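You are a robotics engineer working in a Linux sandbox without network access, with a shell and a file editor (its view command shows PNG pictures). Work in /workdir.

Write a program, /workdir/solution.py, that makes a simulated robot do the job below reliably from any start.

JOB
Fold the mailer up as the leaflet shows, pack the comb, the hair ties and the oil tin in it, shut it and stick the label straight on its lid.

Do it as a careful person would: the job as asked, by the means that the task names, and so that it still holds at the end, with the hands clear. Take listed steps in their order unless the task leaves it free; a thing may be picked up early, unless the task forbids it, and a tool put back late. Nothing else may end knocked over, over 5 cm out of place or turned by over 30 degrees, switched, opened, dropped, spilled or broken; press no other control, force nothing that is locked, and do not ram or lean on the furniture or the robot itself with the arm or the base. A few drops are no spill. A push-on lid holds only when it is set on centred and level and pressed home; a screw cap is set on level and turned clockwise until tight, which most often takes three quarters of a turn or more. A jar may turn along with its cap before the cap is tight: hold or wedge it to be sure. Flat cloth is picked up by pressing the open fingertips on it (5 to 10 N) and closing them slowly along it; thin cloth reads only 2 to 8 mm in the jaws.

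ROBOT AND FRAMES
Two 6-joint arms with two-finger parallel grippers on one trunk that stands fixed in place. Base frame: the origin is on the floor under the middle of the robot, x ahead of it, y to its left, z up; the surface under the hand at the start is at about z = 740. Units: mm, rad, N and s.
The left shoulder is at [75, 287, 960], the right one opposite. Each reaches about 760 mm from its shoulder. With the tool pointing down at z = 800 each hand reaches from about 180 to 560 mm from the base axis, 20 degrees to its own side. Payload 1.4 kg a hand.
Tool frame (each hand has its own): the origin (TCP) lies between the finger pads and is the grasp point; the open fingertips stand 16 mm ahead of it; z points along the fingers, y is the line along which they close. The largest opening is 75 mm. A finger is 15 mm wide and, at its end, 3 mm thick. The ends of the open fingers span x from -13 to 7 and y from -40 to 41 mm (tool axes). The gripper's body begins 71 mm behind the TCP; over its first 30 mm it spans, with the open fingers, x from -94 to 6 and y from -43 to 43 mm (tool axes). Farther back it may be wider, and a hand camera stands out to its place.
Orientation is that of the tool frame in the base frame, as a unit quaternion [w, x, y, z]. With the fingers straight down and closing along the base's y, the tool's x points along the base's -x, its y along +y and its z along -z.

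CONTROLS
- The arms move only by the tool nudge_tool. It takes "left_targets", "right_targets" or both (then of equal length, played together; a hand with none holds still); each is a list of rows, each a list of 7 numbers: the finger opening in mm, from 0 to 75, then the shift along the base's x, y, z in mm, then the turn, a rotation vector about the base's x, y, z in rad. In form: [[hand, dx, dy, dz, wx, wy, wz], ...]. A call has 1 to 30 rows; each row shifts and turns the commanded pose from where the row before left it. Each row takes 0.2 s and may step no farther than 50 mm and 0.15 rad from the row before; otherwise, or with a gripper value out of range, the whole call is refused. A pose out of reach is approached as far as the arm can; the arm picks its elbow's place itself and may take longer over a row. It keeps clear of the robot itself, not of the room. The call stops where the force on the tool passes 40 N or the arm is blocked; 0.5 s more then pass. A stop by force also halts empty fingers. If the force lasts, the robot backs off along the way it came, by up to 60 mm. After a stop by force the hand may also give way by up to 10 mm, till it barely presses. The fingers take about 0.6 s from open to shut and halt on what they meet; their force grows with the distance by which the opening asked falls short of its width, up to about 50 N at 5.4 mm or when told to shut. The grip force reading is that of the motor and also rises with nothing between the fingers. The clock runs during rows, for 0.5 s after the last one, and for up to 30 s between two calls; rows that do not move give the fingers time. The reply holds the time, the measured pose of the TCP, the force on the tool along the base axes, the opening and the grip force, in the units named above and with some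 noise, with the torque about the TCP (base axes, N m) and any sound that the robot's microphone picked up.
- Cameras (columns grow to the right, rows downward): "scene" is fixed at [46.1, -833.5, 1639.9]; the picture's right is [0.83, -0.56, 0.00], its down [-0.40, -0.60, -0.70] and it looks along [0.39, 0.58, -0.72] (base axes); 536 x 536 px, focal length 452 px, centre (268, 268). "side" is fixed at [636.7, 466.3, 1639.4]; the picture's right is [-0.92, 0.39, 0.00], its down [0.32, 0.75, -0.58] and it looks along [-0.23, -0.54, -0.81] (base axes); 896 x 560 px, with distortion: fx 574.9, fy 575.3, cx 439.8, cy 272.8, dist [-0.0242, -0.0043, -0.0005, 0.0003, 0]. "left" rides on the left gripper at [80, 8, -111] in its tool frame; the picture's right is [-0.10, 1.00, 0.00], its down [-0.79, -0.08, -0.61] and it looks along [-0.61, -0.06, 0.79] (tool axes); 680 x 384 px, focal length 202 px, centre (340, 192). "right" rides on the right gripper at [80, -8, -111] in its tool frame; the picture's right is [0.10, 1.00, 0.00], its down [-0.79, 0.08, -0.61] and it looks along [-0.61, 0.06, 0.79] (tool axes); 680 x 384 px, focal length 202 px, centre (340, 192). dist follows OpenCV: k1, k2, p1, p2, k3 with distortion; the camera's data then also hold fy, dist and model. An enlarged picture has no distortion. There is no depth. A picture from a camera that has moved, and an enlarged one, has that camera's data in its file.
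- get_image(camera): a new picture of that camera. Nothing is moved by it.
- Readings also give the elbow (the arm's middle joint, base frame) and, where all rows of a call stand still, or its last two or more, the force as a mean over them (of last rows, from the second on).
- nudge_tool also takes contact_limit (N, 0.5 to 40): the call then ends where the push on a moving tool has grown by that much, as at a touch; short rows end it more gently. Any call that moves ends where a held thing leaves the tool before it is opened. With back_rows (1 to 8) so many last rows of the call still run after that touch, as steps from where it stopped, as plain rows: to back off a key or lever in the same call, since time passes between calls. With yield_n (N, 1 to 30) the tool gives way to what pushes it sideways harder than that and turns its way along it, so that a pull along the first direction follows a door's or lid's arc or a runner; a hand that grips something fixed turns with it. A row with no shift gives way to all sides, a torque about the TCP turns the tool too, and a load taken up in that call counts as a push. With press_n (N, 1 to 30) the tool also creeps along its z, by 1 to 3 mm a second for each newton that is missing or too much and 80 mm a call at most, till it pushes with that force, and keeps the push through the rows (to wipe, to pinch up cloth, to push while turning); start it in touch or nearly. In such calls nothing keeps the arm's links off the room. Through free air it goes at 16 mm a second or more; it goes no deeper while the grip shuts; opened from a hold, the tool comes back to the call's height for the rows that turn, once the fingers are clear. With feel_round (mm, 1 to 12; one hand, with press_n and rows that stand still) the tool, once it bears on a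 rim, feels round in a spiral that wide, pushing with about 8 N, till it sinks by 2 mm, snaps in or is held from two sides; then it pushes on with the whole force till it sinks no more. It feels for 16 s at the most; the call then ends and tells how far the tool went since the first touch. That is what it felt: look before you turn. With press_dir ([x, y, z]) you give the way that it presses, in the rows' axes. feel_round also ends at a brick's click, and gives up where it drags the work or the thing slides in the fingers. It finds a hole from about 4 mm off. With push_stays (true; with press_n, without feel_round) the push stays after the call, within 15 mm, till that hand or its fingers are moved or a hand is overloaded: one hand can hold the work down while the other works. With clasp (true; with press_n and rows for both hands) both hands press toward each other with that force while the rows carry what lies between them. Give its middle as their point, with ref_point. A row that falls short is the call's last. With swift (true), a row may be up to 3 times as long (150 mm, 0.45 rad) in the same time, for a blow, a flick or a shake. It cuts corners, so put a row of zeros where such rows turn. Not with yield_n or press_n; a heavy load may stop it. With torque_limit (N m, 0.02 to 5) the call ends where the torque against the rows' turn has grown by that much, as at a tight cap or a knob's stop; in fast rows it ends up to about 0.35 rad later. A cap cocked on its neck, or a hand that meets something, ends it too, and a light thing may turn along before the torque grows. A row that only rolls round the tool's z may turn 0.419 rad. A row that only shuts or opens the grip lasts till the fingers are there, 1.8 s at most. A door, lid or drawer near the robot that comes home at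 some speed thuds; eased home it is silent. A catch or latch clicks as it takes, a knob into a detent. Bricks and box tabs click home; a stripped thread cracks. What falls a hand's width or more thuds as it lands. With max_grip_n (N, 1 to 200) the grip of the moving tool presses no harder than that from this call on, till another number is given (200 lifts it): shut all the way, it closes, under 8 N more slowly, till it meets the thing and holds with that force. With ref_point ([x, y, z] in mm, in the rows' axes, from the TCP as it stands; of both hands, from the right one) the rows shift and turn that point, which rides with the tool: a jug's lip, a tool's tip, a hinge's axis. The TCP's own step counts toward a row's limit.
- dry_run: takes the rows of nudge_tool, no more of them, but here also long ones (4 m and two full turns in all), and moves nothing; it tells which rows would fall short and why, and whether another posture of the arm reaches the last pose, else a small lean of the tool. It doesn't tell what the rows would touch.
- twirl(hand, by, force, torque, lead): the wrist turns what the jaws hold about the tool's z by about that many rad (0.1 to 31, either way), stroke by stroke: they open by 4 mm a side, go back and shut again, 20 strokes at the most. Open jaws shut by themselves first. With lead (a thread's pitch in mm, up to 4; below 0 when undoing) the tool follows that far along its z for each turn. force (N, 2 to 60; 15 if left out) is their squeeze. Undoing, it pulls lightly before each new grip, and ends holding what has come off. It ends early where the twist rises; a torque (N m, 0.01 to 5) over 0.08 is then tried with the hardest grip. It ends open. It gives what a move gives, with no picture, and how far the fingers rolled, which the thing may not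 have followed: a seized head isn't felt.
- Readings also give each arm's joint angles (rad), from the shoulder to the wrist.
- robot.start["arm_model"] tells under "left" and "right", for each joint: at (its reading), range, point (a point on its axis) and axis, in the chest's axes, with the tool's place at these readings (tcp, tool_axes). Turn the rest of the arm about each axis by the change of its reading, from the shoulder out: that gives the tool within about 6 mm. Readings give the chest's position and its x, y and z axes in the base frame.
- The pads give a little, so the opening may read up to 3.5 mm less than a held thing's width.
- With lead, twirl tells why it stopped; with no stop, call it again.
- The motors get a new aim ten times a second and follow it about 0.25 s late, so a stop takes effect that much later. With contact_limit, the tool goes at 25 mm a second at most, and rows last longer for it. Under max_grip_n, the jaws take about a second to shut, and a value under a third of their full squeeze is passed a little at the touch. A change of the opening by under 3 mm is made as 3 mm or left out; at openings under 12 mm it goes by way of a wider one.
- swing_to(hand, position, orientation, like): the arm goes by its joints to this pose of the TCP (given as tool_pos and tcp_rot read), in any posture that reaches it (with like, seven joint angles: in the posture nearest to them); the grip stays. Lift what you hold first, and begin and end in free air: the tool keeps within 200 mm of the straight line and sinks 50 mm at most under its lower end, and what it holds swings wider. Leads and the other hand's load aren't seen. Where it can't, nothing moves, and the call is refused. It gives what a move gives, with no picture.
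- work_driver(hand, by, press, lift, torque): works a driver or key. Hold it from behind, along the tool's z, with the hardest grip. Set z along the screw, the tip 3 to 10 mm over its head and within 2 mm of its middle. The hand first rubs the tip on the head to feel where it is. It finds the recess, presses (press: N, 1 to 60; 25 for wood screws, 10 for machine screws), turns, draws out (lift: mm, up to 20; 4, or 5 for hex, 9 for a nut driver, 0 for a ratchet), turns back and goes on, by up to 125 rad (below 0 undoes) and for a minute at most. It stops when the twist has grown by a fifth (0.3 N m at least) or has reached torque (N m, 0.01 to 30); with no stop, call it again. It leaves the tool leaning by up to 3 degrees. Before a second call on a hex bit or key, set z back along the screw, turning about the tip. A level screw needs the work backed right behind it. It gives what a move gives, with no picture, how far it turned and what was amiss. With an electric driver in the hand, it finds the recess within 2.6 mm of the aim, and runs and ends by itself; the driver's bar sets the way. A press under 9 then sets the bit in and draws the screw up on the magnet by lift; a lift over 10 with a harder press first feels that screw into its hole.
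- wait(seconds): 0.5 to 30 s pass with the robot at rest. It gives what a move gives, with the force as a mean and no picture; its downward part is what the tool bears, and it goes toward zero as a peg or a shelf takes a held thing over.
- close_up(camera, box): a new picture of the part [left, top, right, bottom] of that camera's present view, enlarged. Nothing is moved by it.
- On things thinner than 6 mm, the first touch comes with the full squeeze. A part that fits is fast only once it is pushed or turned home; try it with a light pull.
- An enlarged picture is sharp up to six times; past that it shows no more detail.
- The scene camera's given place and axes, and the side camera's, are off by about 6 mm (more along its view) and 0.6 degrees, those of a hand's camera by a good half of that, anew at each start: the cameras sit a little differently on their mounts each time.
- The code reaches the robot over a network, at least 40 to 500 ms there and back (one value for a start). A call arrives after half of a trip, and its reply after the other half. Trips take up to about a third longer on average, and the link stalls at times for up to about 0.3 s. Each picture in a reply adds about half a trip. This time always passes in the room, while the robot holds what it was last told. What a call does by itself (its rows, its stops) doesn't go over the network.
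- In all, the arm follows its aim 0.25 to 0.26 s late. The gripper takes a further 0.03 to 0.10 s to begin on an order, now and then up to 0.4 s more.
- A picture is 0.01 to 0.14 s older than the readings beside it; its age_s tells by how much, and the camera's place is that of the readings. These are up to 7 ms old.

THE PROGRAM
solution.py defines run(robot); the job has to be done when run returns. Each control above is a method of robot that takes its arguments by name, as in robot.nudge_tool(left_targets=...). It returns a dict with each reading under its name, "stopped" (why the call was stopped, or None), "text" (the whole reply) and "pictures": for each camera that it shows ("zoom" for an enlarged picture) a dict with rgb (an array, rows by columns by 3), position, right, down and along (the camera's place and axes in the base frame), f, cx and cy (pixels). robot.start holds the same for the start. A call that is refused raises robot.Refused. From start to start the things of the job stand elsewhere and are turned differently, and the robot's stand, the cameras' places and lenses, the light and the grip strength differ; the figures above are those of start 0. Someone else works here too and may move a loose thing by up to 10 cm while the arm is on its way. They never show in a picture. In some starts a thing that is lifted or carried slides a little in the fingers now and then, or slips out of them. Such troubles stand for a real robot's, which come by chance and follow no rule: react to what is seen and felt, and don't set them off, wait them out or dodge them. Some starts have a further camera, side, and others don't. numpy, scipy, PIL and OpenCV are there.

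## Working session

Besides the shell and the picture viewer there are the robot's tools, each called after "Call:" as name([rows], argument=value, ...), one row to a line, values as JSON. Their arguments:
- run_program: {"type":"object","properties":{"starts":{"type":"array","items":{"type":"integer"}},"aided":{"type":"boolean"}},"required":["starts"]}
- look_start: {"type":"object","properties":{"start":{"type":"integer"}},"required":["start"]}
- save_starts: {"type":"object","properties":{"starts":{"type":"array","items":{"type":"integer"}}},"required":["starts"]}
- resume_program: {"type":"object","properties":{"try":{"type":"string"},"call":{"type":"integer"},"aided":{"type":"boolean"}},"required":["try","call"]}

Start 0 reads:
clock: 0.0
left_tool_pos: [255.8, 92.5, 1011.0]
left_tcp_rot: [-0.001, 0.004, 1.0, -0.006]
left_ft_force: [0.5, -0.1, -0.5]
left_torque: [0.01, 0.02, 0.01]
left_width: 75.0
left_finger_force: 0.1
left_joint angles: [0.71, 0.173, 0.0, 1.513, 1.449, 1.56, 0.702]
left_elbow: [108.8, 257.1, 1220.0]
right_tool_pos: [307.4, -134.3, 1008.8]
right_tcp_rot: [0.005, -0.003, 1.0, -0.003]
right_ft_force: [0.1, -0.3, 0.1]
right_torque: [-0.04, 0.04, 0.02]
right_width: 75.0
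right_finger_force: 0.0
right_joint angles: [0.522, 0.244, 0.0, 1.435, 1.456, 1.581, 0.515]
right_elbow: [132.9, -258.0, 1216.0]
chest position: [-0.2, 0.0, 960.0]
chest axes: [[1.0, 0.0004, 0.0], [-0.0004, 1.0, 0.0], [0.0, 0.0, 1.0]]
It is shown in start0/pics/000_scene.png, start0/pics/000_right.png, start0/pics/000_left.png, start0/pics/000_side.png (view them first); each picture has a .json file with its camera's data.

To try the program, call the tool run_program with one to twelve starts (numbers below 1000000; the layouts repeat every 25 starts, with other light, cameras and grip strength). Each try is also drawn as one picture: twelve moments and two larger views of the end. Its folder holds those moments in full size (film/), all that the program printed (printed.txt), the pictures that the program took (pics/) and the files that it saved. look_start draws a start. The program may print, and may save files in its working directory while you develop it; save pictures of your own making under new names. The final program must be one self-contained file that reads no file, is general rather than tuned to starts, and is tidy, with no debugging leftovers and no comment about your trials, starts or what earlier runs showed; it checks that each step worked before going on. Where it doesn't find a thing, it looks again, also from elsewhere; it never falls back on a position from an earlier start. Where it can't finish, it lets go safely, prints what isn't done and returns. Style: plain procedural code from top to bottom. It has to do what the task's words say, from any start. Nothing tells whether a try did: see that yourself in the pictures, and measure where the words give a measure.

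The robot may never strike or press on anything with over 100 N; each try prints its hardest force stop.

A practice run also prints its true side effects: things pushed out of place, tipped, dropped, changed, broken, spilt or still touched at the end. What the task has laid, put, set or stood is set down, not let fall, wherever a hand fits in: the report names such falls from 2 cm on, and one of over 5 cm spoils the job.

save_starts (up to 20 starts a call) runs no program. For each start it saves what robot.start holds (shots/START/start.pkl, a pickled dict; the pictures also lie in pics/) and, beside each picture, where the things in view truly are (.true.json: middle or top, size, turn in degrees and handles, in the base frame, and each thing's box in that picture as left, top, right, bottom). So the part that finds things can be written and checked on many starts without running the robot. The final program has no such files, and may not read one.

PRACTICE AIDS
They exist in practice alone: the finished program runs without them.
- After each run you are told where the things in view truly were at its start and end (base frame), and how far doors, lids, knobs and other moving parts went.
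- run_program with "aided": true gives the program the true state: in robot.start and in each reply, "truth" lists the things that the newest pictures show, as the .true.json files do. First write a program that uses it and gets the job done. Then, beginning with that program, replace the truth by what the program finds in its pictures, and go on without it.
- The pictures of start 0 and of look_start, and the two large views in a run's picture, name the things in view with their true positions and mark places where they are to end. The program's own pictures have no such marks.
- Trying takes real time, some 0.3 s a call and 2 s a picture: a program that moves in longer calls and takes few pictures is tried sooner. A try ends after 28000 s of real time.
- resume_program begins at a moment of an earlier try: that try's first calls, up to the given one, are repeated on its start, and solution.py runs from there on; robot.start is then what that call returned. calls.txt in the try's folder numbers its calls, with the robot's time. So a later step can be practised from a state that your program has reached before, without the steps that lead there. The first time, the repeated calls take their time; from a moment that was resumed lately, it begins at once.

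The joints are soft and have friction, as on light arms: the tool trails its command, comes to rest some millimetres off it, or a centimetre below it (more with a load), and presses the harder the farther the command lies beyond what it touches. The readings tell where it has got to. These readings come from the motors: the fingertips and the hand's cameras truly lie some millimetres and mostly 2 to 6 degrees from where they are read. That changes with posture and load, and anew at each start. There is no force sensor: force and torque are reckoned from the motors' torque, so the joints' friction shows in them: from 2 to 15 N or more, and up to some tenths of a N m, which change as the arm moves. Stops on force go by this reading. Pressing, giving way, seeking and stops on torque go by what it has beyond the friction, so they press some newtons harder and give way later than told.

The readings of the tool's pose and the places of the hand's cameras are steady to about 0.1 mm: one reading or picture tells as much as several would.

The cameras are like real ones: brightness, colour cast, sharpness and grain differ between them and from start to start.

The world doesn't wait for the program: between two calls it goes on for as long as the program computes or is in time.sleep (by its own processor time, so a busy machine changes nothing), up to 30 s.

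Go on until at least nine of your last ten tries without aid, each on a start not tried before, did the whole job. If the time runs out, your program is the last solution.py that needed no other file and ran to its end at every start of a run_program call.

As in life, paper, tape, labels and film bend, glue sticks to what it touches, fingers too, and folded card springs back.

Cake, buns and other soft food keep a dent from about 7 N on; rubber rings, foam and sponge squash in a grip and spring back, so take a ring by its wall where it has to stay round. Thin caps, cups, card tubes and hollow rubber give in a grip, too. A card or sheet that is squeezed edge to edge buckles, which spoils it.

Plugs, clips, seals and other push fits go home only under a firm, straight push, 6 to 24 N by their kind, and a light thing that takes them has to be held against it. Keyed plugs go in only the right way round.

```bash
cd /workdir; ls -laR . | head -60; nproc; free -g; python3 -V; pip list 2>/dev/null | head -50
```

```text
.:
total 16
drwxr-xr-x  4 agent agent 4096 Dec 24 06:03 .
drwxr-xr-x 22 root  root  4096 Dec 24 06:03 ..
drwxr-xr-x  2 agent agent 4096 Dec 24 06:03 pics
drwxr-xr-x  3 agent agent 4096 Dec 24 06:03 start0

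./pics:
total 8
drwxr-xr-x 2 agent agent 4096 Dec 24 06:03 .
drwxr-xr-x 4 agent agent 4096 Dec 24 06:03 ..

./start0:
total 12
drwxr-xr-x 3 agent agent 4096 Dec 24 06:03 .
drwxr-xr-x 4 agent agent 4096 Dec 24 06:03 ..
drwxr-xr-x 2 agent agent 4096 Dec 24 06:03 pics

./start0/pics:
total 1812
drwxr-xr-x 2 agent agent   4096 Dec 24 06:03 .
drwxr-xr-x 3 agent agent   4096 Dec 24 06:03 ..
-rw-r--r-- 1 agent agent    198 Jan  1  1970 000_left.json
-rw-r--r-- 1 agent agent 382607 Jan  1  1970 000_left.png
-rw-r--r-- 1 agent agent    198 Jan  1  1970 000_right.json
-rw-r--r-- 1 agent agent 337197 Jan  1  1970 000_right.png
-rw-r--r-- 1 agent agent    195 Jan  1  1970 000_scene.json
-rw-r--r-- 1 agent agent 470963 Jan  1  1970 000_scene.png
-rw-r--r-- 1 agent agent    276 Jan  1  1970 000_side.json
-rw-r--r-- 1 agent agent 634822 Jan  1  1970 000_side.png
2
               total        used        free      shared  buff/cache   available
Mem:               3           0           3           0           0           3
Swap:              0           0           0
Python 3.13.15
```

View /workdir/start0/pics/000_scene.png

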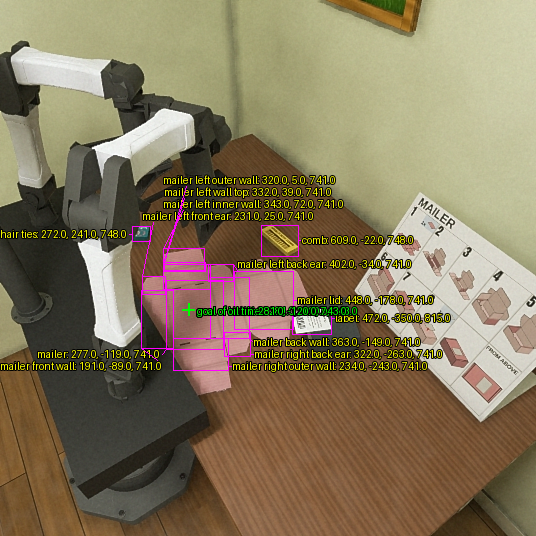

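View /workdir/start0/pics/000_side.png

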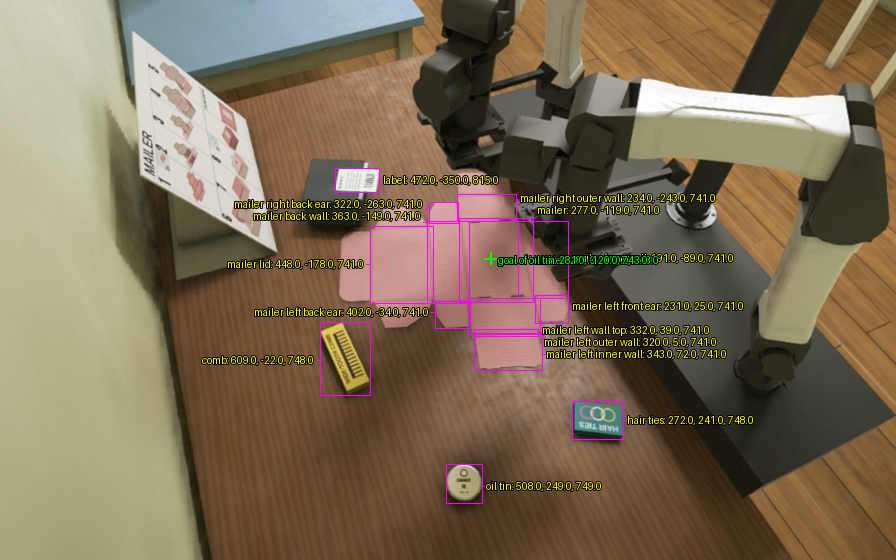

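View /workdir/start0/pics/000_left.png

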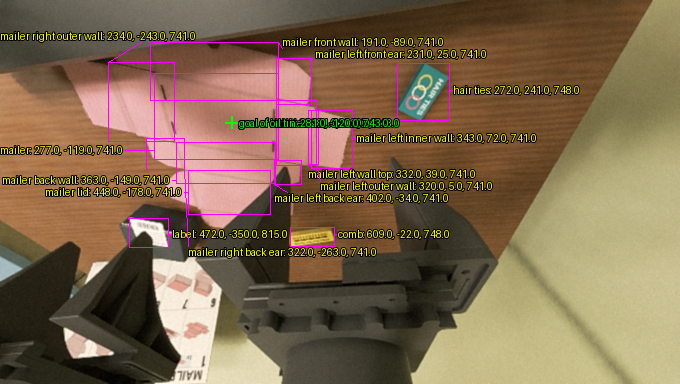

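View /workdir/start0/pics/000_right.png

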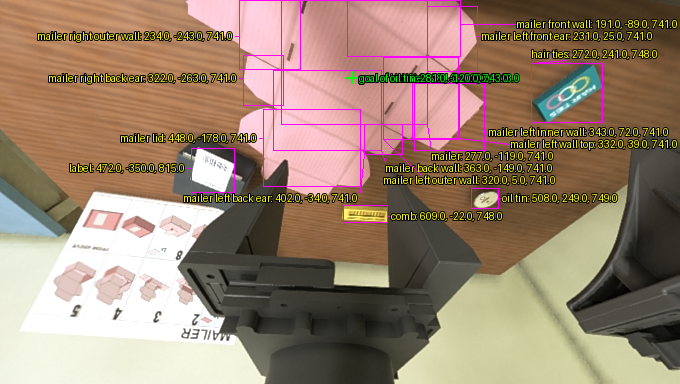

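Call:
save_starts(starts=[0,1,2,3,4,5,6,7,8,9,10,11,12])

```text
shots/0: start.pkl, pics/000_scene.true.json, pics/000_right.true.json, pics/000_left.true.json, pics/000_side.true.json
shots/1: start.pkl, pics/000_scene.true.json, pics/000_right.true.json, pics/000_left.true.json, pics/000_side.true.json
shots/2: start.pkl, pics/000_scene.true.json, pics/000_right.true.json, pics/000_left.true.json, pics/000_side.true.json
shots/3: start.pkl, pics/000_scene.true.json, pics/000_right.true.json, pics/000_left.true.json, pics/000_side.true.json
shots/4: start.pkl, pics/000_scene.true.json, pics/000_right.true.json, pics/000_left.true.json, pics/000_side.true.json
shots/5: start.pkl, pics/000_scene.true.json, pics/000_right.true.json, pics/000_left.true.json, pics/000_side.true.json
shots/6: start.pkl, pics/000_scene.true.json, pics/000_right.true.json, pics/000_left.true.json, pics/000_side.true.json
shots/7: start.pkl, pics/000_scene.true.json, pics/000_right.true.json, pics/000_left.true.json, pics/000_side.true.json
shots/8: start.pkl, pics/000_scene.true.json, pics/000_right.true.json, pics/000_left.true.json, pics/000_side.true.json
shots/9: start.pkl, pics/000_scene.true.json, pics/000_right.true.json, pics/000_left.true.json, pics/000_side.true.json
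shots/10: start.pkl, pics/000_scene.true.json, pics/000_right.true.json, pics/000_left.true.json, pics/000_side.true.json
shots/11: start.pkl, pics/000_scene.true.json, pics/000_right.true.json, pics/000_left.true.json, pics/000_side.true.json
shots/12: start.pkl, pics/000_scene.true.json, pics/000_right.true.json, pics/000_left.true.json, pics/000_side.true.json
```

```bash
cd /workdir; cat start0/pics/*.json; python3 -c "import numpy, scipy, cv2, PIL; print(numpy.__version__, scipy.__version__, cv2.__version__, PIL.__version__)"; python3 -c "import matplotlib" ; python3 -c "import mujoco"; ls -R shots | head -40
```

```text
{"position": [175.2, 102.0, 1121.5], "right": [0.1058, 0.9943, -0.0145], "down": [0.7875, -0.0748, 0.6118], "along": [0.6072, -0.0761, -0.7909], "f": 201.6, "cx": 340.0, "cy": 192.0, "age_s": 0.042}{"position": [225.8, -142.0, 1119.3], "right": [-0.1049, 0.9945, -0.0087], "down": [0.7801, 0.0877, 0.6195], "along": [0.6169, 0.0581, -0.7849], "f": 201.6, "cx": 340.0, "cy": 192.0, "age_s": 0.048}{"position": [46.1, -833.5, 1639.9], "right": [0.8311, -0.5561, 0.0], "down": [-0.399, -0.5963, -0.6966], "along": [0.3874, 0.5789, -0.7175], "f": 451.8, "cx": 268.0, "cy": 268.0, "age_s": 0.038}{"position": [636.7, 466.3, 1639.4], "right": [-0.9206, 0.3905, 0.0], "down": [0.3168, 0.7468, -0.5847], "along": [-0.2283, -0.5383, -0.8112], "f": 574.9, "cx": 439.8, "cy": 272.8, "fy": 575.3, "dist": [-0.0242, -0.0043, -0.0005, 0.0003, 0], "model": "radial", "age_s": 0.025}2.3.5 1.16.1 4.12.0 12.3.0
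shots:
0
1
10
11
12
2
3
4
5
6
7
8
9

shots/0:
pics
start.pkl

shots/0/pics:
000_left.json
000_left.png
000_left.true.json
000_right.json
000_right.png
000_right.true.json
000_scene.json
000_scene.png
000_scene.true.json
000_side.json
000_side.png
000_side.true.json

shots/1:
pics
start.pkl

shots/1/pics:
000_left.json
000_left.pngTraceback (most recent call last):
  File "<string>", line 1, in <module>
    import matplotlib
ModuleNotFoundError: No module named 'matplotlib'
```

```bash
cd /workdir; cat shots/0/pics/000_side.true.json; echo; python3 -c "
import pickle
s=pickle.load(open('shots/0/start.pkl','rb'))
for k,v in s.items():
    if k=='pictures':
        for c,p in v.items(): print(c,{a:(b if a!='rgb' else b.shape) for a,b in p.items()})
    else: print(k,':',v)
"
```

```text
{"time_s": 0.0, "things": [{"name": "mailer", "centre": [277.0, -119.0, 741.0], "size": [196.0, 118.0, 3.0], "yaw": -109.0, "tilt": 0, "foot_top_z": [740.0, 743.0], "box": [459, 218, 533, 302]}, {"name": "comb", "centre": [609.0, -22.0, 748.0], "size": [125.0, 40.0, 16.0], "yaw": -86.0, "tilt": 0, "foot_top_z": [740.0, 756.0], "box": [320, 322, 370, 395]}, {"name": "mailer inside", "top": [281.0, -120.0, 743.0], "size": [152.0, 91.0], "yaw": -109.0}, {"name": "hair ties", "centre": [272.0, 241.0, 748.0], "size": [75.0, 48.0, 16.0], "yaw": -31.0, "tilt": 0, "foot_top_z": [740.0, 756.0], "box": [572, 401, 623, 439]}, {"name": "oil tin", "centre": [508.0, 249.0, 749.0], "size": [52.0, 52.0, 18.0], "yaw": 157.0, "tilt": 0, "foot_top_z": [740.0, 758.0], "box": [446, 464, 482, 503]}, {"name": "label", "centre": [472.0, -350.0, 815.0], "size": [60.0, 80.0, 0.0], "yaw": -115.0, "tilt": 0, "foot_top_z": [815.0, 816.0], "box": [335, 168, 379, 192]}, {"name": "mailer back wall", "centre": [363.0, -149.0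, 741.0], "moves": "turns", "axis": [-0.33, -0.94, 0.0], "pivot": [333.0, -138.0, 741.0], "now": -0.0, "shut_open": [90.0, 0.0], "box": [427, 221, 469, 303]}, {"name": "mailer left front ear", "centre": [231.0, 25.0, 741.0], "handles": [[242.0, 43.0, 741.0]], "moves": "turns", "axis": [0.94, -0.33, 0.0], "pivot": [221.0, 1.0, 741.0], "now": -0.0, "shut_open": [90.0, 0.0], "box": [535, 295, 568, 323]}, {"name": "mailer left inner wall", "centre": [343.0, 72.0, 741.0], "handles": [[351.0, 95.0, 741.0]], "moves": "turns", "axis": [0.94, -0.33, 0.0], "pivot": [333.0, 42.0, 741.0], "now": 0.0, "shut_open": [90.0, 0.0], "box": [474, 333, 542, 370]}, {"name": "mailer left wall top", "centre": [332.0, 39.0, 741.0], "moves": "turns", "axis": [0.94, -0.33, 0.0], "pivot": [330.0, 35.0, 741.0], "now": 0.0, "shut_open": [90.0, 0.0], "box": [474, 329, 538, 336]}, {"name": "mailer left outer wall", "centre": [320.0, 5.0, 741.0], "moves": "turns", "axis": [0.94, -0.33, 0.0], "pivot": [309.0, -26.0, 741.0], "now": -0.0, "shut_open": [90.0, 0.0], "box": [468, 298, 540, 334]}, {"name": "mailer front wall", "centre": [191.0, -89.0, 741.0], "moves": "turns", "axis": [0.33, 0.94, 0.0], "pivot": [221.0, -100.0, 741.0], "now": 0.0, "shut_open": [90.0, 0.0], "box": [518, 221, 568, 298]}, {"name": "mailer right back ear", "centre": [322.0, -263.0, 741.0], "handles": [[312.0, -281.0, 741.0]], "moves": "turns", "axis": [-0.94, 0.33, 0.0], "pivot": [333.0, -239.0, 741.0], "now": 0.0, "shut_open": [90.0, 0.0], "box": [429, 202, 458, 223]}, {"name": "mailer right outer wall", "centre": [234.0, -243.0, 741.0], "moves": "turns", "axis": [-0.94, 0.33, 0.0], "pivot": [245.0, -212.0, 741.0], "now": -0.0, "shut_open": [90.0, 0.0], "box": [457, 194, 516, 221]}, {"name": "mailer left back ear", "centre": [402.0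, -34.0, 741.0], "handles": [[405.0, -13.0, 741.0]], "moves": "turns", "axis": [0.94, -0.33, 0.0], "pivot": [395.0, -59.0, 741.0], "now": 0.0, "shut_open": [90.0, 0.0], "box": [435, 301, 470, 328]}, {"name": "mailer lid", "centre": [448.0, -178.0, 741.0], "moves": "turns", "axis": [-0.33, -0.94, 0.0], "pivot": [394.0, -160.0, 741.0], "now": -0.0, "shut_open": [90.0, 0.0], "box": [370, 226, 433, 303]}]}
stopped : None
text : clock: 0.0
left_tool_pos: [255.8, 92.5, 1011.0]
left_tcp_rot: [-0.001, 0.004, 1.0, -0.006]
left_ft_force: [0.5, -0.1, -0.5]
left_torque: [0.01, 0.02, 0.01]
left_width: 75.0
left_finger_force: 0.1
left_joint angles: [0.71, 0.173, 0.0, 1.513, 1.449, 1.56, 0.702]
left_elbow: [108.8, 257.1, 1220.0]
right_tool_pos: [307.4, -134.3, 1008.8]
right_tcp_rot: [0.005, -0.003, 1.0, -0.003]
right_ft_force: [0.1, -0.3, 0.1]
right_torque: [-0.04, 0.04, 0.02]
right_width: 75.0
right_finger_force: 0.0
right_joint angles: [0.522, 0.244, 0.0, 1.435, 1.456, 1.581, 0.515]
right_elbow: [132.9, -258.0, 1216.0]
chest position: [-0.2, 0.0, 960.0]
chest axes: [[1.0, 0.0004, 0.0], [-0.0004, 1.0, 0.0], [0.0, 0.0, 1.0]]
clock : 0.0
left_tool_pos : [255.8, 92.5, 1011.0]
left_tcp_rot : [-0.001, 0.004, 1.0, -0.006]
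left_ft_force : [0.5, -0.1, -0.5]
left_torque : [0.01, 0.02, 0.01]
left_width : 75.0
left_finger_force : 0.1
left_joint angles : [0.71, 0.173, 0.0, 1.513, 1.449, 1.56, 0.702]
left_elbow : [108.8, 257.1, 1220.0]
right_tool_pos : [307.4, -134.3, 1008.8]
right_tcp_rot : [0.005, -0.003, 1.0, -0.003]
right_ft_force : [0.1, -0.3, 0.1]
right_torque : [-0.04, 0.04, 0.02]
right_width : 75.0
right_finger_force : 0.0
right_joint angles : [0.522, 0.244, 0.0, 1.435, 1.456, 1.581, 0.515]
right_elbow : [132.9, -258.0, 1216.0]
chest position : [-0.2, 0.0, 960.0]
chest axes : [[1.0, 0.0004, 0.0], [-0.0004, 1.0, 0.0], [0.0, 0.0, 1.0]]
scene {'position': array([  46.1, -833.5, 1639.9]), 'right': array([ 0.8311, -0.5561,  0.    ]), 'down': array([-0.399 , -0.5963, -0.6966]), 'along': array([ 0.3874,  0.5789, -0.7175]), 'f': 451.8, 'cx': 268.0, 'cy': 268.0, 'age_s': 0.038, 'rgb': (536, 536, 3)}
right {'position': array([ 225.8, -142. , 1119.3]), 'right': array([-0.1049,  0.9945, -0.0087]), 'down': array([0.7801, 0.0877, 0.6195]), 'along': array([ 0.6169,  0.0581, -0.7849]), 'f': 201.6, 'cx': 340.0, 'cy': 192.0, 'age_s': 0.048, 'rgb': (384, 680, 3)}
left {'position': array([ 175.2,  102. , 1121.5]), 'right': array([ 0.1058,  0.9943, -0.0145]), 'down': array([ 0.7875, -0.0748,  0.6118]), 'along': array([ 0.6072, -0.0761, -0.7909]), 'f': 201.6, 'cx': 340.0, 'cy': 192.0, 'age_s': 0.042, 'rgb': (384, 680, 3)}
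side {'position': array([ 636.7,  466.3, 1639.4]), 'right': array([-0.9206,  0.3905,  0.    ]), 'down': array([ 0.3168,  0.7468, -0.5847]), 'along': array([-0.2283, -0.5383, -0.8112]), 'f': 574.9, 'cx': 439.8, 'cy': 272.8, 'fy': 575.3, 'dist': array([-0.0242, -0.0043, -0.0005,  0.0003,  0.    ]), 'model': 'radial', 'age_s': 0.025, 'rgb': (560, 896, 3)}
arm_model : {'left': {'at': [0.70965, 0.17261, 0.0, 1.51407, 1.4481, 1.56085, 0.70092], 'range': [[-2.58309, 3.01942], [-1.53589, 2.05949], [0.0, 0.0], [0.03491, 3.05433], [-1.53589, 1.53589], [0.03491, 3.10669], [-2.05949, 2.05949]], 'point': [[60.0, 300.0, -40.9], [75.2, 286.9, 0.0], [75.2, 286.9, 0.0], [109.6, 257.4, 260.1], [299.4, 94.3, 291.3], [329.8, 68.3, 217.6], [299.8, 93.6, 182.0]], 'axis': [[0.0, 0.0, -1.0], [0.6516, 0.7586, 0.0], [0.0, 0.0, 0.0], [0.6516, 0.7586, 0.0], [0.6516, 0.7586, 0.0], [0.7586, -0.6516, 0.0068], [0.0013, 0.012, 0.9999]], 'slides': [False, False, False, False, False, False, False], 'tcp': [255.6, 92.4, 51.1], 'tool_axes': [[-1.0, 0.0087, 0.0012], [0.0087, 0.9999, -0.012], [-0.0013, -0.012, -0.9999]]}, 'right': {'at': [0.52255, 0.24382, 0.0, 1.43553, 1.45613, 1.58057, 0.5154], 'range': [[-2.58309, 3.01942], [-1.53589, 2.05949], [0.0, 0.0], [0.03491, 3.05433], [-1.53589, 1.53589], [0.03491, 3.10669], [-2.05949, 2.05949]], 'point': [[60.0, -300.0, -40.9], [77.3, -290.0, 0.0], [77.3, -290.0, 0.0], [132.5, -258.2, 256.2], [349.2, -133.4, 289.3], [383.9, -113.5, 215.6], [350.0, -133.4, 180.0]], 'axis': [[0.0, 0.0, 1.0], [-0.499, 0.8666, 0.0], [0.0, 0.0, 0.0], [-0.499, 0.8666, 0.0], [-0.499, 0.8666, 0.0], [-0.8666, -0.499, -0.0063], [0.0103, -0.0054, -0.9999]], 'slides': [False, False, False, False, False, False, False], 'tcp': [307.4, -134.4, 48.6], 'tool_axes': [[-0.9999, -0.007, -0.0103], [-0.007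, 1.0, -0.0054], [0.0103, -0.0054, -0.9999]]}}
```

Call:
save_starts(starts=[13,14,15,16,17,18,19,20,21,22,23,24])

```text
shots/13: start.pkl, pics/000_scene.true.json, pics/000_right.true.json, pics/000_left.true.json, pics/000_side.true.json
shots/14: start.pkl, pics/000_scene.true.json, pics/000_right.true.json, pics/000_left.true.json, pics/000_side.true.json
shots/15: start.pkl, pics/000_scene.true.json, pics/000_right.true.json, pics/000_left.true.json, pics/000_side.true.json
shots/16: start.pkl, pics/000_scene.true.json, pics/000_right.true.json, pics/000_left.true.json, pics/000_side.true.json
shots/17: start.pkl, pics/000_scene.true.json, pics/000_right.true.json, pics/000_left.true.json, pics/000_side.true.json
shots/18: start.pkl, pics/000_scene.true.json, pics/000_right.true.json, pics/000_left.true.json, pics/000_side.true.json
shots/19: start.pkl, pics/000_scene.true.json, pics/000_right.true.json, pics/000_left.true.json, pics/000_side.true.json
shots/20: start.pkl, pics/000_scene.true.json, pics/000_right.true.json, pics/000_left.true.json, pics/000_side.true.json
shots/21: start.pkl, pics/000_scene.true.json, pics/000_right.true.json, pics/000_left.true.json, pics/000_side.true.json
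shots/22: start.pkl, pics/000_scene.true.json, pics/000_right.true.json, pics/000_left.true.json, pics/000_side.true.json
shots/23: start.pkl, pics/000_scene.true.json, pics/000_right.true.json, pics/000_left.true.json, pics/000_side.true.json
shots/24: start.pkl, pics/000_scene.true.json, pics/000_right.true.json, pics/000_left.true.json, pics/000_side.true.json
```

```bash
cd /workdir; mkdir -p tools view; cat > tools/common.py <<'E'
import json,pickle,glob,numpy as np,cv2
def truth(s):
    T={}
    for f in glob.glob(f'/workdir/shots/{s}/pics/*.true.json'):
        for t in json.load(open(f))['things']: T[t['name']]=t
    return T
def start(s): return pickle.load(open(f'/workdir/shots/{s}/start.pkl','rb'))
E
python3 - <<'E'
import sys; sys.path.insert(0,'tools')
from common import *
for s in range(25):
    T=truth(s); S=start(s)
    print(s, list(S['pictures'].keys()), S['chest position'], S['left_tool_pos'],S['right_tool_pos'])
    for n,t in T.items():
        if 'moves' in t: continue
        print('    ',n,t.get('centre',t.get('top')),t['size'],t['yaw'])
ims=[]
for s in range(25):
    im=start(s)['pictures']['scene']['rgb'][:,:,::-1].copy()
    cv2.putText(im,str(s),(5,25),0,0.9,(0,0,255),2)
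    ims.append(im)
for k in range(3):
    L=ims[k*9:k*9+9]
    while len(L)<9: L.append(L[0]*0)
    cv2.imwrite(f'view/scenes{k}.png',np.vstack([np.hstack(L[i*3:i*3+3]) for i in range(3)]))
E
```

```text
0 ['scene', 'right', 'left', 'side'] [-0.2, 0.0, 960.0] [255.8, 92.5, 1011.0] [307.4, -134.3, 1008.8]
     mailer [277.0, -119.0, 741.0] [196.0, 118.0, 3.0] -109.0
     comb [609.0, -22.0, 748.0] [125.0, 40.0, 16.0] -86.0
     mailer inside [281.0, -120.0, 743.0] [152.0, 91.0] -109.0
     hair ties [272.0, 241.0, 748.0] [75.0, 48.0, 16.0] -31.0
     oil tin [508.0, 249.0, 749.0] [52.0, 52.0, 18.0] 157.0
     label [472.0, -350.0, 815.0] [60.0, 80.0, 0.0] -115.0
1 ['scene', 'right', 'left', 'side'] [-0.1, 0.2, 960.1] [271.3, 453.2, 1004.2] [337.6, -202.7, 982.9]
     mailer [413.0, -140.0, 741.0] [196.0, 118.0, 3.0] -100.0
     comb [575.0, 231.0, 748.0] [125.0, 40.0, 16.0] 58.0
     mailer inside [417.0, -141.0, 743.0] [152.0, 91.0] -100.0
     hair ties [382.0, 171.0, 748.0] [75.0, 48.0, 16.0] -10.0
     oil tin [404.0, 289.0, 749.0] [52.0, 52.0, 18.0] 98.0
     label [590.0, -444.0, 815.0] [60.0, 80.0, 0.0] -73.0
2 ['scene', 'right', 'left', 'side'] [0.1, 0.1, 960.1] [281.2, 440.1, 953.4] [351.6, -176.4, 954.9]
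     mailer [301.0, -119.0, 741.0] [196.0, 118.0, 3.0] -90.0
     comb [474.0, 107.0, 748.0] [125.0, 40.0, 16.0] 161.0
     mailer inside [305.0, -119.0, 743.0] [152.0, 91.0] -90.0
     hair ties [429.0, 211.0, 748.0] [75.0, 48.0, 16.0] 128.0
     oil tin [624.0, 78.0, 749.0] [52.0, 52.0, 18.0] 109.0
     label [447.0, -387.0, 815.0] [60.0, 80.0, 0.0] -57.0
3 ['scene', 'right', 'left', 'side'] [-0.2, 0.0, 959.9] [330.1, 515.9, 955.1] [345.9, -187.5, 954.8]
     mailer [345.0, -126.0, 741.0] [196.0, 118.0, 3.0] -61.0
     comb [359.0, 211.0, 748.0] [125.0, 40.0, 16.0] -109.0
     mailer inside [349.0, -124.0, 743.0] [152.0, 91.0] -61.0
     hair ties [512.0, 306.0, 748.0] [75.0, 48.0, 16.0] -10.0
     oil tin [543.0, 161.0, 749.0] [52.0, 52.0, 18.0] -37.0
     label [529.0, -373.0, 815.0] [60.0, 80.0, 0.0] -83.0
4 ['scene', 'right', 'left', 'side'] [0.2, 0.0, 960.0] [264.7, 456.4, 974.7] [299.6, -145.7, 1014.7]
     mailer [357.0, -96.0, 741.0] [196.0, 118.0, 3.0] -108.0
     comb [647.0, 220.0, 748.0] [125.0, 40.0, 16.0] 93.0
     mailer inside [360.0, -97.0, 743.0] [152.0, 91.0] -108.0
     hair ties [401.0, 236.0, 748.0] [75.0, 48.0, 16.0] -80.0
     oil tin [521.0, 155.0, 749.0] [52.0, 52.0, 18.0] -38.0
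     label [526.0, -399.0, 815.0] [60.0, 80.0, 0.0] -72.0
5 ['scene', 'right', 'left', 'side'] [-0.0, 0.1, 960.1] [329.1, 518.0, 954.0] [357.0, -165.3, 955.0]
     mailer [359.0, -80.0, 741.0] [196.0, 118.0, 3.0] -79.0
     comb [708.0, 198.0, 748.0] [125.0, 40.0, 16.0] 70.0
     mailer inside [363.0, -80.0, 743.0] [152.0, 91.0] -79.0
     hair ties [546.0, 173.0, 748.0] [75.0, 48.0, 16.0] -138.0
     oil tin [555.0, 290.0, 749.0] [52.0, 52.0, 18.0] -173.0
     label [570.0, -483.0, 815.0] [60.0, 80.0, 0.0] -78.0
6 ['scene', 'right', 'left', 'side'] [-0.1, -0.1, 960.1] [301.0, 142.6, 1011.5] [308.4, -114.3, 955.6]
     mailer [291.0, -47.0, 741.0] [196.0, 118.0, 3.0] -75.0
     comb [561.0, 274.0, 748.0] [125.0, 40.0, 16.0] 129.0
     mailer inside [295.0, -46.0, 743.0] [152.0, 91.0] -75.0
     hair ties [353.0, 330.0, 748.0] [75.0, 48.0, 16.0] -87.0
     oil tin [438.0, 227.0, 749.0] [52.0, 52.0, 18.0] -38.0
     label [375.0, -365.0, 815.0] [60.0, 80.0, 0.0] -63.0
7 ['scene', 'right', 'left', 'side'] [-0.0, 0.0, 960.0] [341.7, 199.2, 954.4] [285.0, -423.6, 951.2]
     mailer [293.0, 45.0, 741.0] [196.0, 118.0, 3.0] -60.0
     comb [662.0, 291.0, 748.0] [125.0, 40.0, 16.0] -175.0
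     mailer inside [296.0, 47.0, 743.0] [152.0, 91.0] -60.0
     hair ties [491.0, 330.0, 748.0] [75.0, 48.0, 16.0] 46.0
     oil tin [620.0, 42.0, 749.0] [52.0, 52.0, 18.0] -63.0
     label [438.0, -253.0, 815.0] [60.0, 80.0, 0.0] -118.0
     label feeder [476.0, -273.0, 777.0] [120.0, 118.0, 75.0] -118.0
8 ['scene', 'right', 'left', 'side'] [0.2, 0.1, 960.1] [344.9, 190.9, 954.2] [268.7, -54.1, 996.0]
     mailer [292.0, -73.0, 741.0] [196.0, 118.0, 3.0] -53.0
     comb [252.0, 272.0, 748.0] [125.0, 40.0, 16.0] -11.0
     mailer inside [296.0, -70.0, 743.0] [152.0, 91.0] -53.0
     hair ties [445.0, 343.0, 748.0] [75.0, 48.0, 16.0] -72.0
     oil tin [319.0, 370.0, 749.0] [52.0, 52.0, 18.0] 65.0
     label [487.0, -290.0, 815.0] [60.0, 80.0, 0.0] -102.0
9 ['scene', 'right', 'left', 'side'] [0.1, 0.1, 960.1] [334.5, 210.7, 975.0] [254.6, -91.4, 999.9]
     mailer [404.0, -16.0, 741.0] [196.0, 118.0, 3.0] 54.0
     comb [534.0, 287.0, 748.0] [125.0, 40.0, 16.0] 29.0
     mailer inside [401.0, -14.0, 743.0] [152.0, 91.0] 54.0
     hair ties [685.0, 111.0, 748.0] [75.0, 48.0, 16.0] -109.0
     oil tin [349.0, 300.0, 749.0] [52.0, 52.0, 18.0] -69.0
     label [373.0, -297.0, 815.0] [60.0, 80.0, 0.0] -101.0
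10 ['scene', 'right', 'left', 'side'] [0.2, -0.1, 959.9] [304.5, 542.2, 955.9] [266.2, -70.8, 987.5]
     mailer [402.0, -47.0, 741.0] [196.0, 118.0, 3.0] -71.0
     comb [423.0, 330.0, 748.0] [125.0, 40.0, 16.0] 163.0
     mailer inside [406.0, -46.0, 743.0] [152.0, 91.0] -71.0
     hair ties [624.0, 222.0, 748.0] [75.0, 48.0, 16.0] -2.0
     oil tin [471.0, 206.0, 749.0] [52.0, 52.0, 18.0] 54.0
     label [477.0, -351.0, 815.0] [60.0, 80.0, 0.0] -95.0
11 ['scene', 'right', 'left', 'side'] [-0.1, 0.1, 959.8] [298.2, 451.9, 953.6] [270.1, 11.9, 979.2]
     mailer [388.0, 136.0, 741.0] [196.0, 118.0, 3.0] -50.0
     comb [299.0, 467.0, 748.0] [125.0, 40.0, 16.0] -168.0
     mailer inside [391.0, 139.0, 743.0] [152.0, 91.0] -50.0
     hair ties [494.0, 578.0, 748.0] [75.0, 48.0, 16.0] -123.0
     oil tin [247.0, 603.0, 749.0] [52.0, 52.0, 18.0] -173.0
     label [729.0, 24.0, 815.0] [60.0, 80.0, 0.0] -41.0
12 ['scene', 'right', 'left', 'side'] [0.1, 0.1, 960.1] [312.2, 244.1, 1006.6] [270.3, -32.0, 955.0]
     mailer [279.0, 59.0, 741.0] [196.0, 118.0, 3.0] -102.0
     comb [674.0, 303.0, 748.0] [125.0, 40.0, 16.0] 72.0
     mailer inside [283.0, 58.0, 743.0] [152.0, 91.0] -102.0
     hair ties [432.0, 342.0, 748.0] [75.0, 48.0, 16.0] -11.0
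     oil tin [653.0, 105.0, 749.0] [52.0, 52.0, 18.0] 38.0
     label [524.0, -231.0, 815.0] [60.0, 80.0, 0.0] -83.0
13 ['scene', 'right', 'left', 'side'] [-0.1, 0.0, 960.1] [318.7, 318.3, 954.0] [269.5, 11.9, 956.2]
     mailer [308.0, 137.0, 741.0] [196.0, 118.0, 3.0] -122.0
     comb [667.0, 275.0, 748.0] [125.0, 40.0, 16.0] -27.0
     mailer inside [311.0, 135.0, 743.0] [152.0, 91.0] -122.0
     hair ties [625.0, 391.0, 748.0] [75.0, 48.0, 16.0] 176.0
     oil tin [351.0, 429.0, 749.0] [52.0, 52.0, 18.0] -60.0
     label [506.0, -213.0, 815.0] [60.0, 80.0, 0.0] -126.0
14 ['scene', 'right', 'left', 'side'] [0.0, 0.2, 960.0] [283.7, 178.1, 991.9] [259.3, -86.7, 1011.1]
     mailer [306.0, -66.0, 741.0] [196.0, 118.0, 3.0] -80.0
     comb [593.0, 216.0, 748.0] [125.0, 40.0, 16.0] 172.0
     mailer inside [310.0, -65.0, 743.0] [152.0, 91.0] -80.0
     hair ties [472.0, 206.0, 748.0] [75.0, 48.0, 16.0] 88.0
     oil tin [342.0, 245.0, 749.0] [52.0, 52.0, 18.0] -24.0
     label [482.0, -284.0, 815.0] [60.0, 80.0, 0.0] -115.0
15 ['scene', 'right', 'left', 'side'] [0.0, 0.0, 960.1] [235.2, 498.0, 998.2] [269.6, -41.2, 954.4]
     mailer [361.0, -56.0, 741.0] [196.0, 118.0, 3.0] -88.0
     comb [603.0, 293.0, 748.0] [125.0, 40.0, 16.0] -20.0
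     mailer inside [365.0, -56.0, 743.0] [152.0, 91.0] -88.0
     hair ties [307.0, 278.0, 748.0] [75.0, 48.0, 16.0] 171.0
     oil tin [532.0, 446.0, 749.0] [52.0, 52.0, 18.0] 32.0
     label [603.0, -332.0, 815.0] [60.0, 80.0, 0.0] -82.0
16 ['scene', 'right', 'left', 'side'] [0.3, -0.1, 960.2] [279.4, 437.5, 950.5] [281.2, -176.9, 1016.8]
     mailer [338.0, -103.0, 741.0] [196.0, 118.0, 3.0] -83.0
     comb [498.0, 144.0, 748.0] [125.0, 40.0, 16.0] -156.0
     mailer inside [342.0, -102.0, 743.0] [152.0, 91.0] -83.0
     hair ties [356.0, 193.0, 748.0] [75.0, 48.0, 16.0] 5.0
     oil tin [628.0, 67.0, 749.0] [52.0, 52.0, 18.0] 13.0
     label [379.0, -437.0, 815.0] [60.0, 80.0, 0.0] -67.0
17 ['scene', 'right', 'left', 'side'] [-0.0, -0.0, 959.9] [338.1, 203.4, 954.8] [261.1, -69.3, 1004.9]
     mailer [250.0, -3.0, 741.0] [196.0, 118.0, 3.0] -86.0
     comb [478.0, 421.0, 748.0] [125.0, 40.0, 16.0] 42.0
     mailer inside [254.0, -3.0, 743.0] [152.0, 91.0] -86.0
     hair ties [452.0, 268.0, 748.0] [75.0, 48.0, 16.0] -3.0
     oil tin [627.0, 221.0, 749.0] [52.0, 52.0, 18.0] -142.0
     label [502.0, -307.0, 815.0] [60.0, 80.0, 0.0] -88.0
18 ['scene', 'right', 'left', 'side'] [-0.2, -0.0, 960.1] [286.4, 172.5, 996.0] [262.8, -62.2, 999.0]
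     mailer [262.0, -7.0, 741.0] [196.0, 118.0, 3.0] -96.0
     comb [428.0, 242.0, 748.0] [125.0, 40.0, 16.0] 99.0
     mailer inside [266.0, -8.0, 743.0] [152.0, 91.0] -96.0
     hair ties [537.0, 376.0, 748.0] [75.0, 48.0, 16.0] 158.0
     oil tin [629.0, 63.0, 749.0] [52.0, 52.0, 18.0] 169.0
     label [468.0, -241.0, 815.0] [60.0, 80.0, 0.0] -98.0
19 ['scene', 'right', 'left', 'side'] [-0.0, -0.2, 959.9] [308.5, 126.7, 955.2] [355.5, -167.5, 955.1]
     mailer [327.0, -105.0, 741.0] [196.0, 118.0, 3.0] -90.0
     comb [544.0, 324.0, 748.0] [125.0, 40.0, 16.0] -63.0
     mailer inside [331.0, -105.0, 743.0] [152.0, 91.0] -90.0
     hair ties [359.0, 296.0, 748.0] [75.0, 48.0, 16.0] 179.0
     oil tin [495.0, 170.0, 749.0] [52.0, 52.0, 18.0] -13.0
     label [491.0, -329.0, 815.0] [60.0, 80.0, 0.0] -103.0
20 ['scene', 'right', 'left', 'side'] [-0.1, 0.1, 960.0] [253.9, 470.5, 1016.2] [254.5, -96.1, 1003.3]
     mailer [285.0, -35.0, 741.0] [196.0, 118.0, 3.0] -71.0
     comb [654.0, 158.0, 748.0] [125.0, 40.0, 16.0] 17.0
     mailer inside [288.0, -34.0, 743.0] [152.0, 91.0] -71.0
     hair ties [397.0, 272.0, 748.0] [75.0, 48.0, 16.0] -109.0
     oil tin [494.0, 217.0, 749.0] [52.0, 52.0, 18.0] 150.0
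     label [554.0, -376.0, 815.0] [60.0, 80.0, 0.0] -77.0
21 ['scene', 'right', 'left', 'side'] [-0.1, 0.2, 960.1] [302.4, 140.8, 993.7] [268.6, -70.7, 1015.6]
     mailer [316.0, -50.0, 741.0] [196.0, 118.0, 3.0] -116.0
     comb [577.0, 112.0, 748.0] [125.0, 40.0, 16.0] -125.0
     mailer inside [319.0, -51.0, 743.0] [152.0, 91.0] -116.0
     hair ties [326.0, 265.0, 748.0] [75.0, 48.0, 16.0] -70.0
     oil tin [526.0, 315.0, 749.0] [52.0, 52.0, 18.0] -68.0
     label [344.0, -419.0, 815.0] [60.0, 80.0, 0.0] -76.0
22 ['scene', 'right', 'left', 'side'] [0.0, -0.1, 960.0] [320.1, 231.4, 954.0] [269.3, -36.6, 954.3]
     mailer [313.0, -4.0, 741.0] [196.0, 118.0, 3.0] -68.0
     comb [619.0, 320.0, 748.0] [125.0, 40.0, 16.0] 14.0
     mailer inside [317.0, -2.0, 743.0] [152.0, 91.0] -68.0
     hair ties [435.0, 397.0, 748.0] [75.0, 48.0, 16.0] 43.0
     oil tin [360.0, 240.0, 749.0] [52.0, 52.0, 18.0] -49.0
     label [412.0, -304.0, 815.0] [60.0, 80.0, 0.0] -96.0
23 ['scene', 'right', 'left', 'side'] [0.0, -0.0, 959.9] [328.6, 220.8, 998.4] [317.4, -100.7, 980.2]
     mailer [361.0, 25.0, 741.0] [196.0, 118.0, 3.0] -91.0
     comb [789.0, 334.0, 748.0] [125.0, 40.0, 16.0] -163.0
     mailer inside [365.0, 25.0, 743.0] [152.0, 91.0] -91.0
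     hair ties [533.0, 404.0, 748.0] [75.0, 48.0, 16.0] -148.0
     oil tin [710.0, 163.0, 749.0] [52.0, 52.0, 18.0] 39.0
     label [629.0, -253.0, 815.0] [60.0, 80.0, 0.0] -55.0
24 ['scene', 'right', 'left', 'side'] [-0.0, -0.0, 960.0] [302.8, 248.4, 954.9] [264.2, -56.8, 955.8]
     mailer [494.0, 80.0, 741.0] [196.0, 118.0, 3.0] 149.0
     comb [629.0, 298.0, 748.0] [125.0, 40.0, 16.0] 102.0
     mailer inside [492.0, 77.0, 743.0] [152.0, 91.0] 149.0
     hair ties [371.0, 415.0, 748.0] [75.0, 48.0, 16.0] 171.0
     oil tin [713.0, 153.0, 749.0] [52.0, 52.0, 18.0] -74.0
     label [554.0, -303.0, 815.0] [60.0, 80.0, 0.0] -91.0
```

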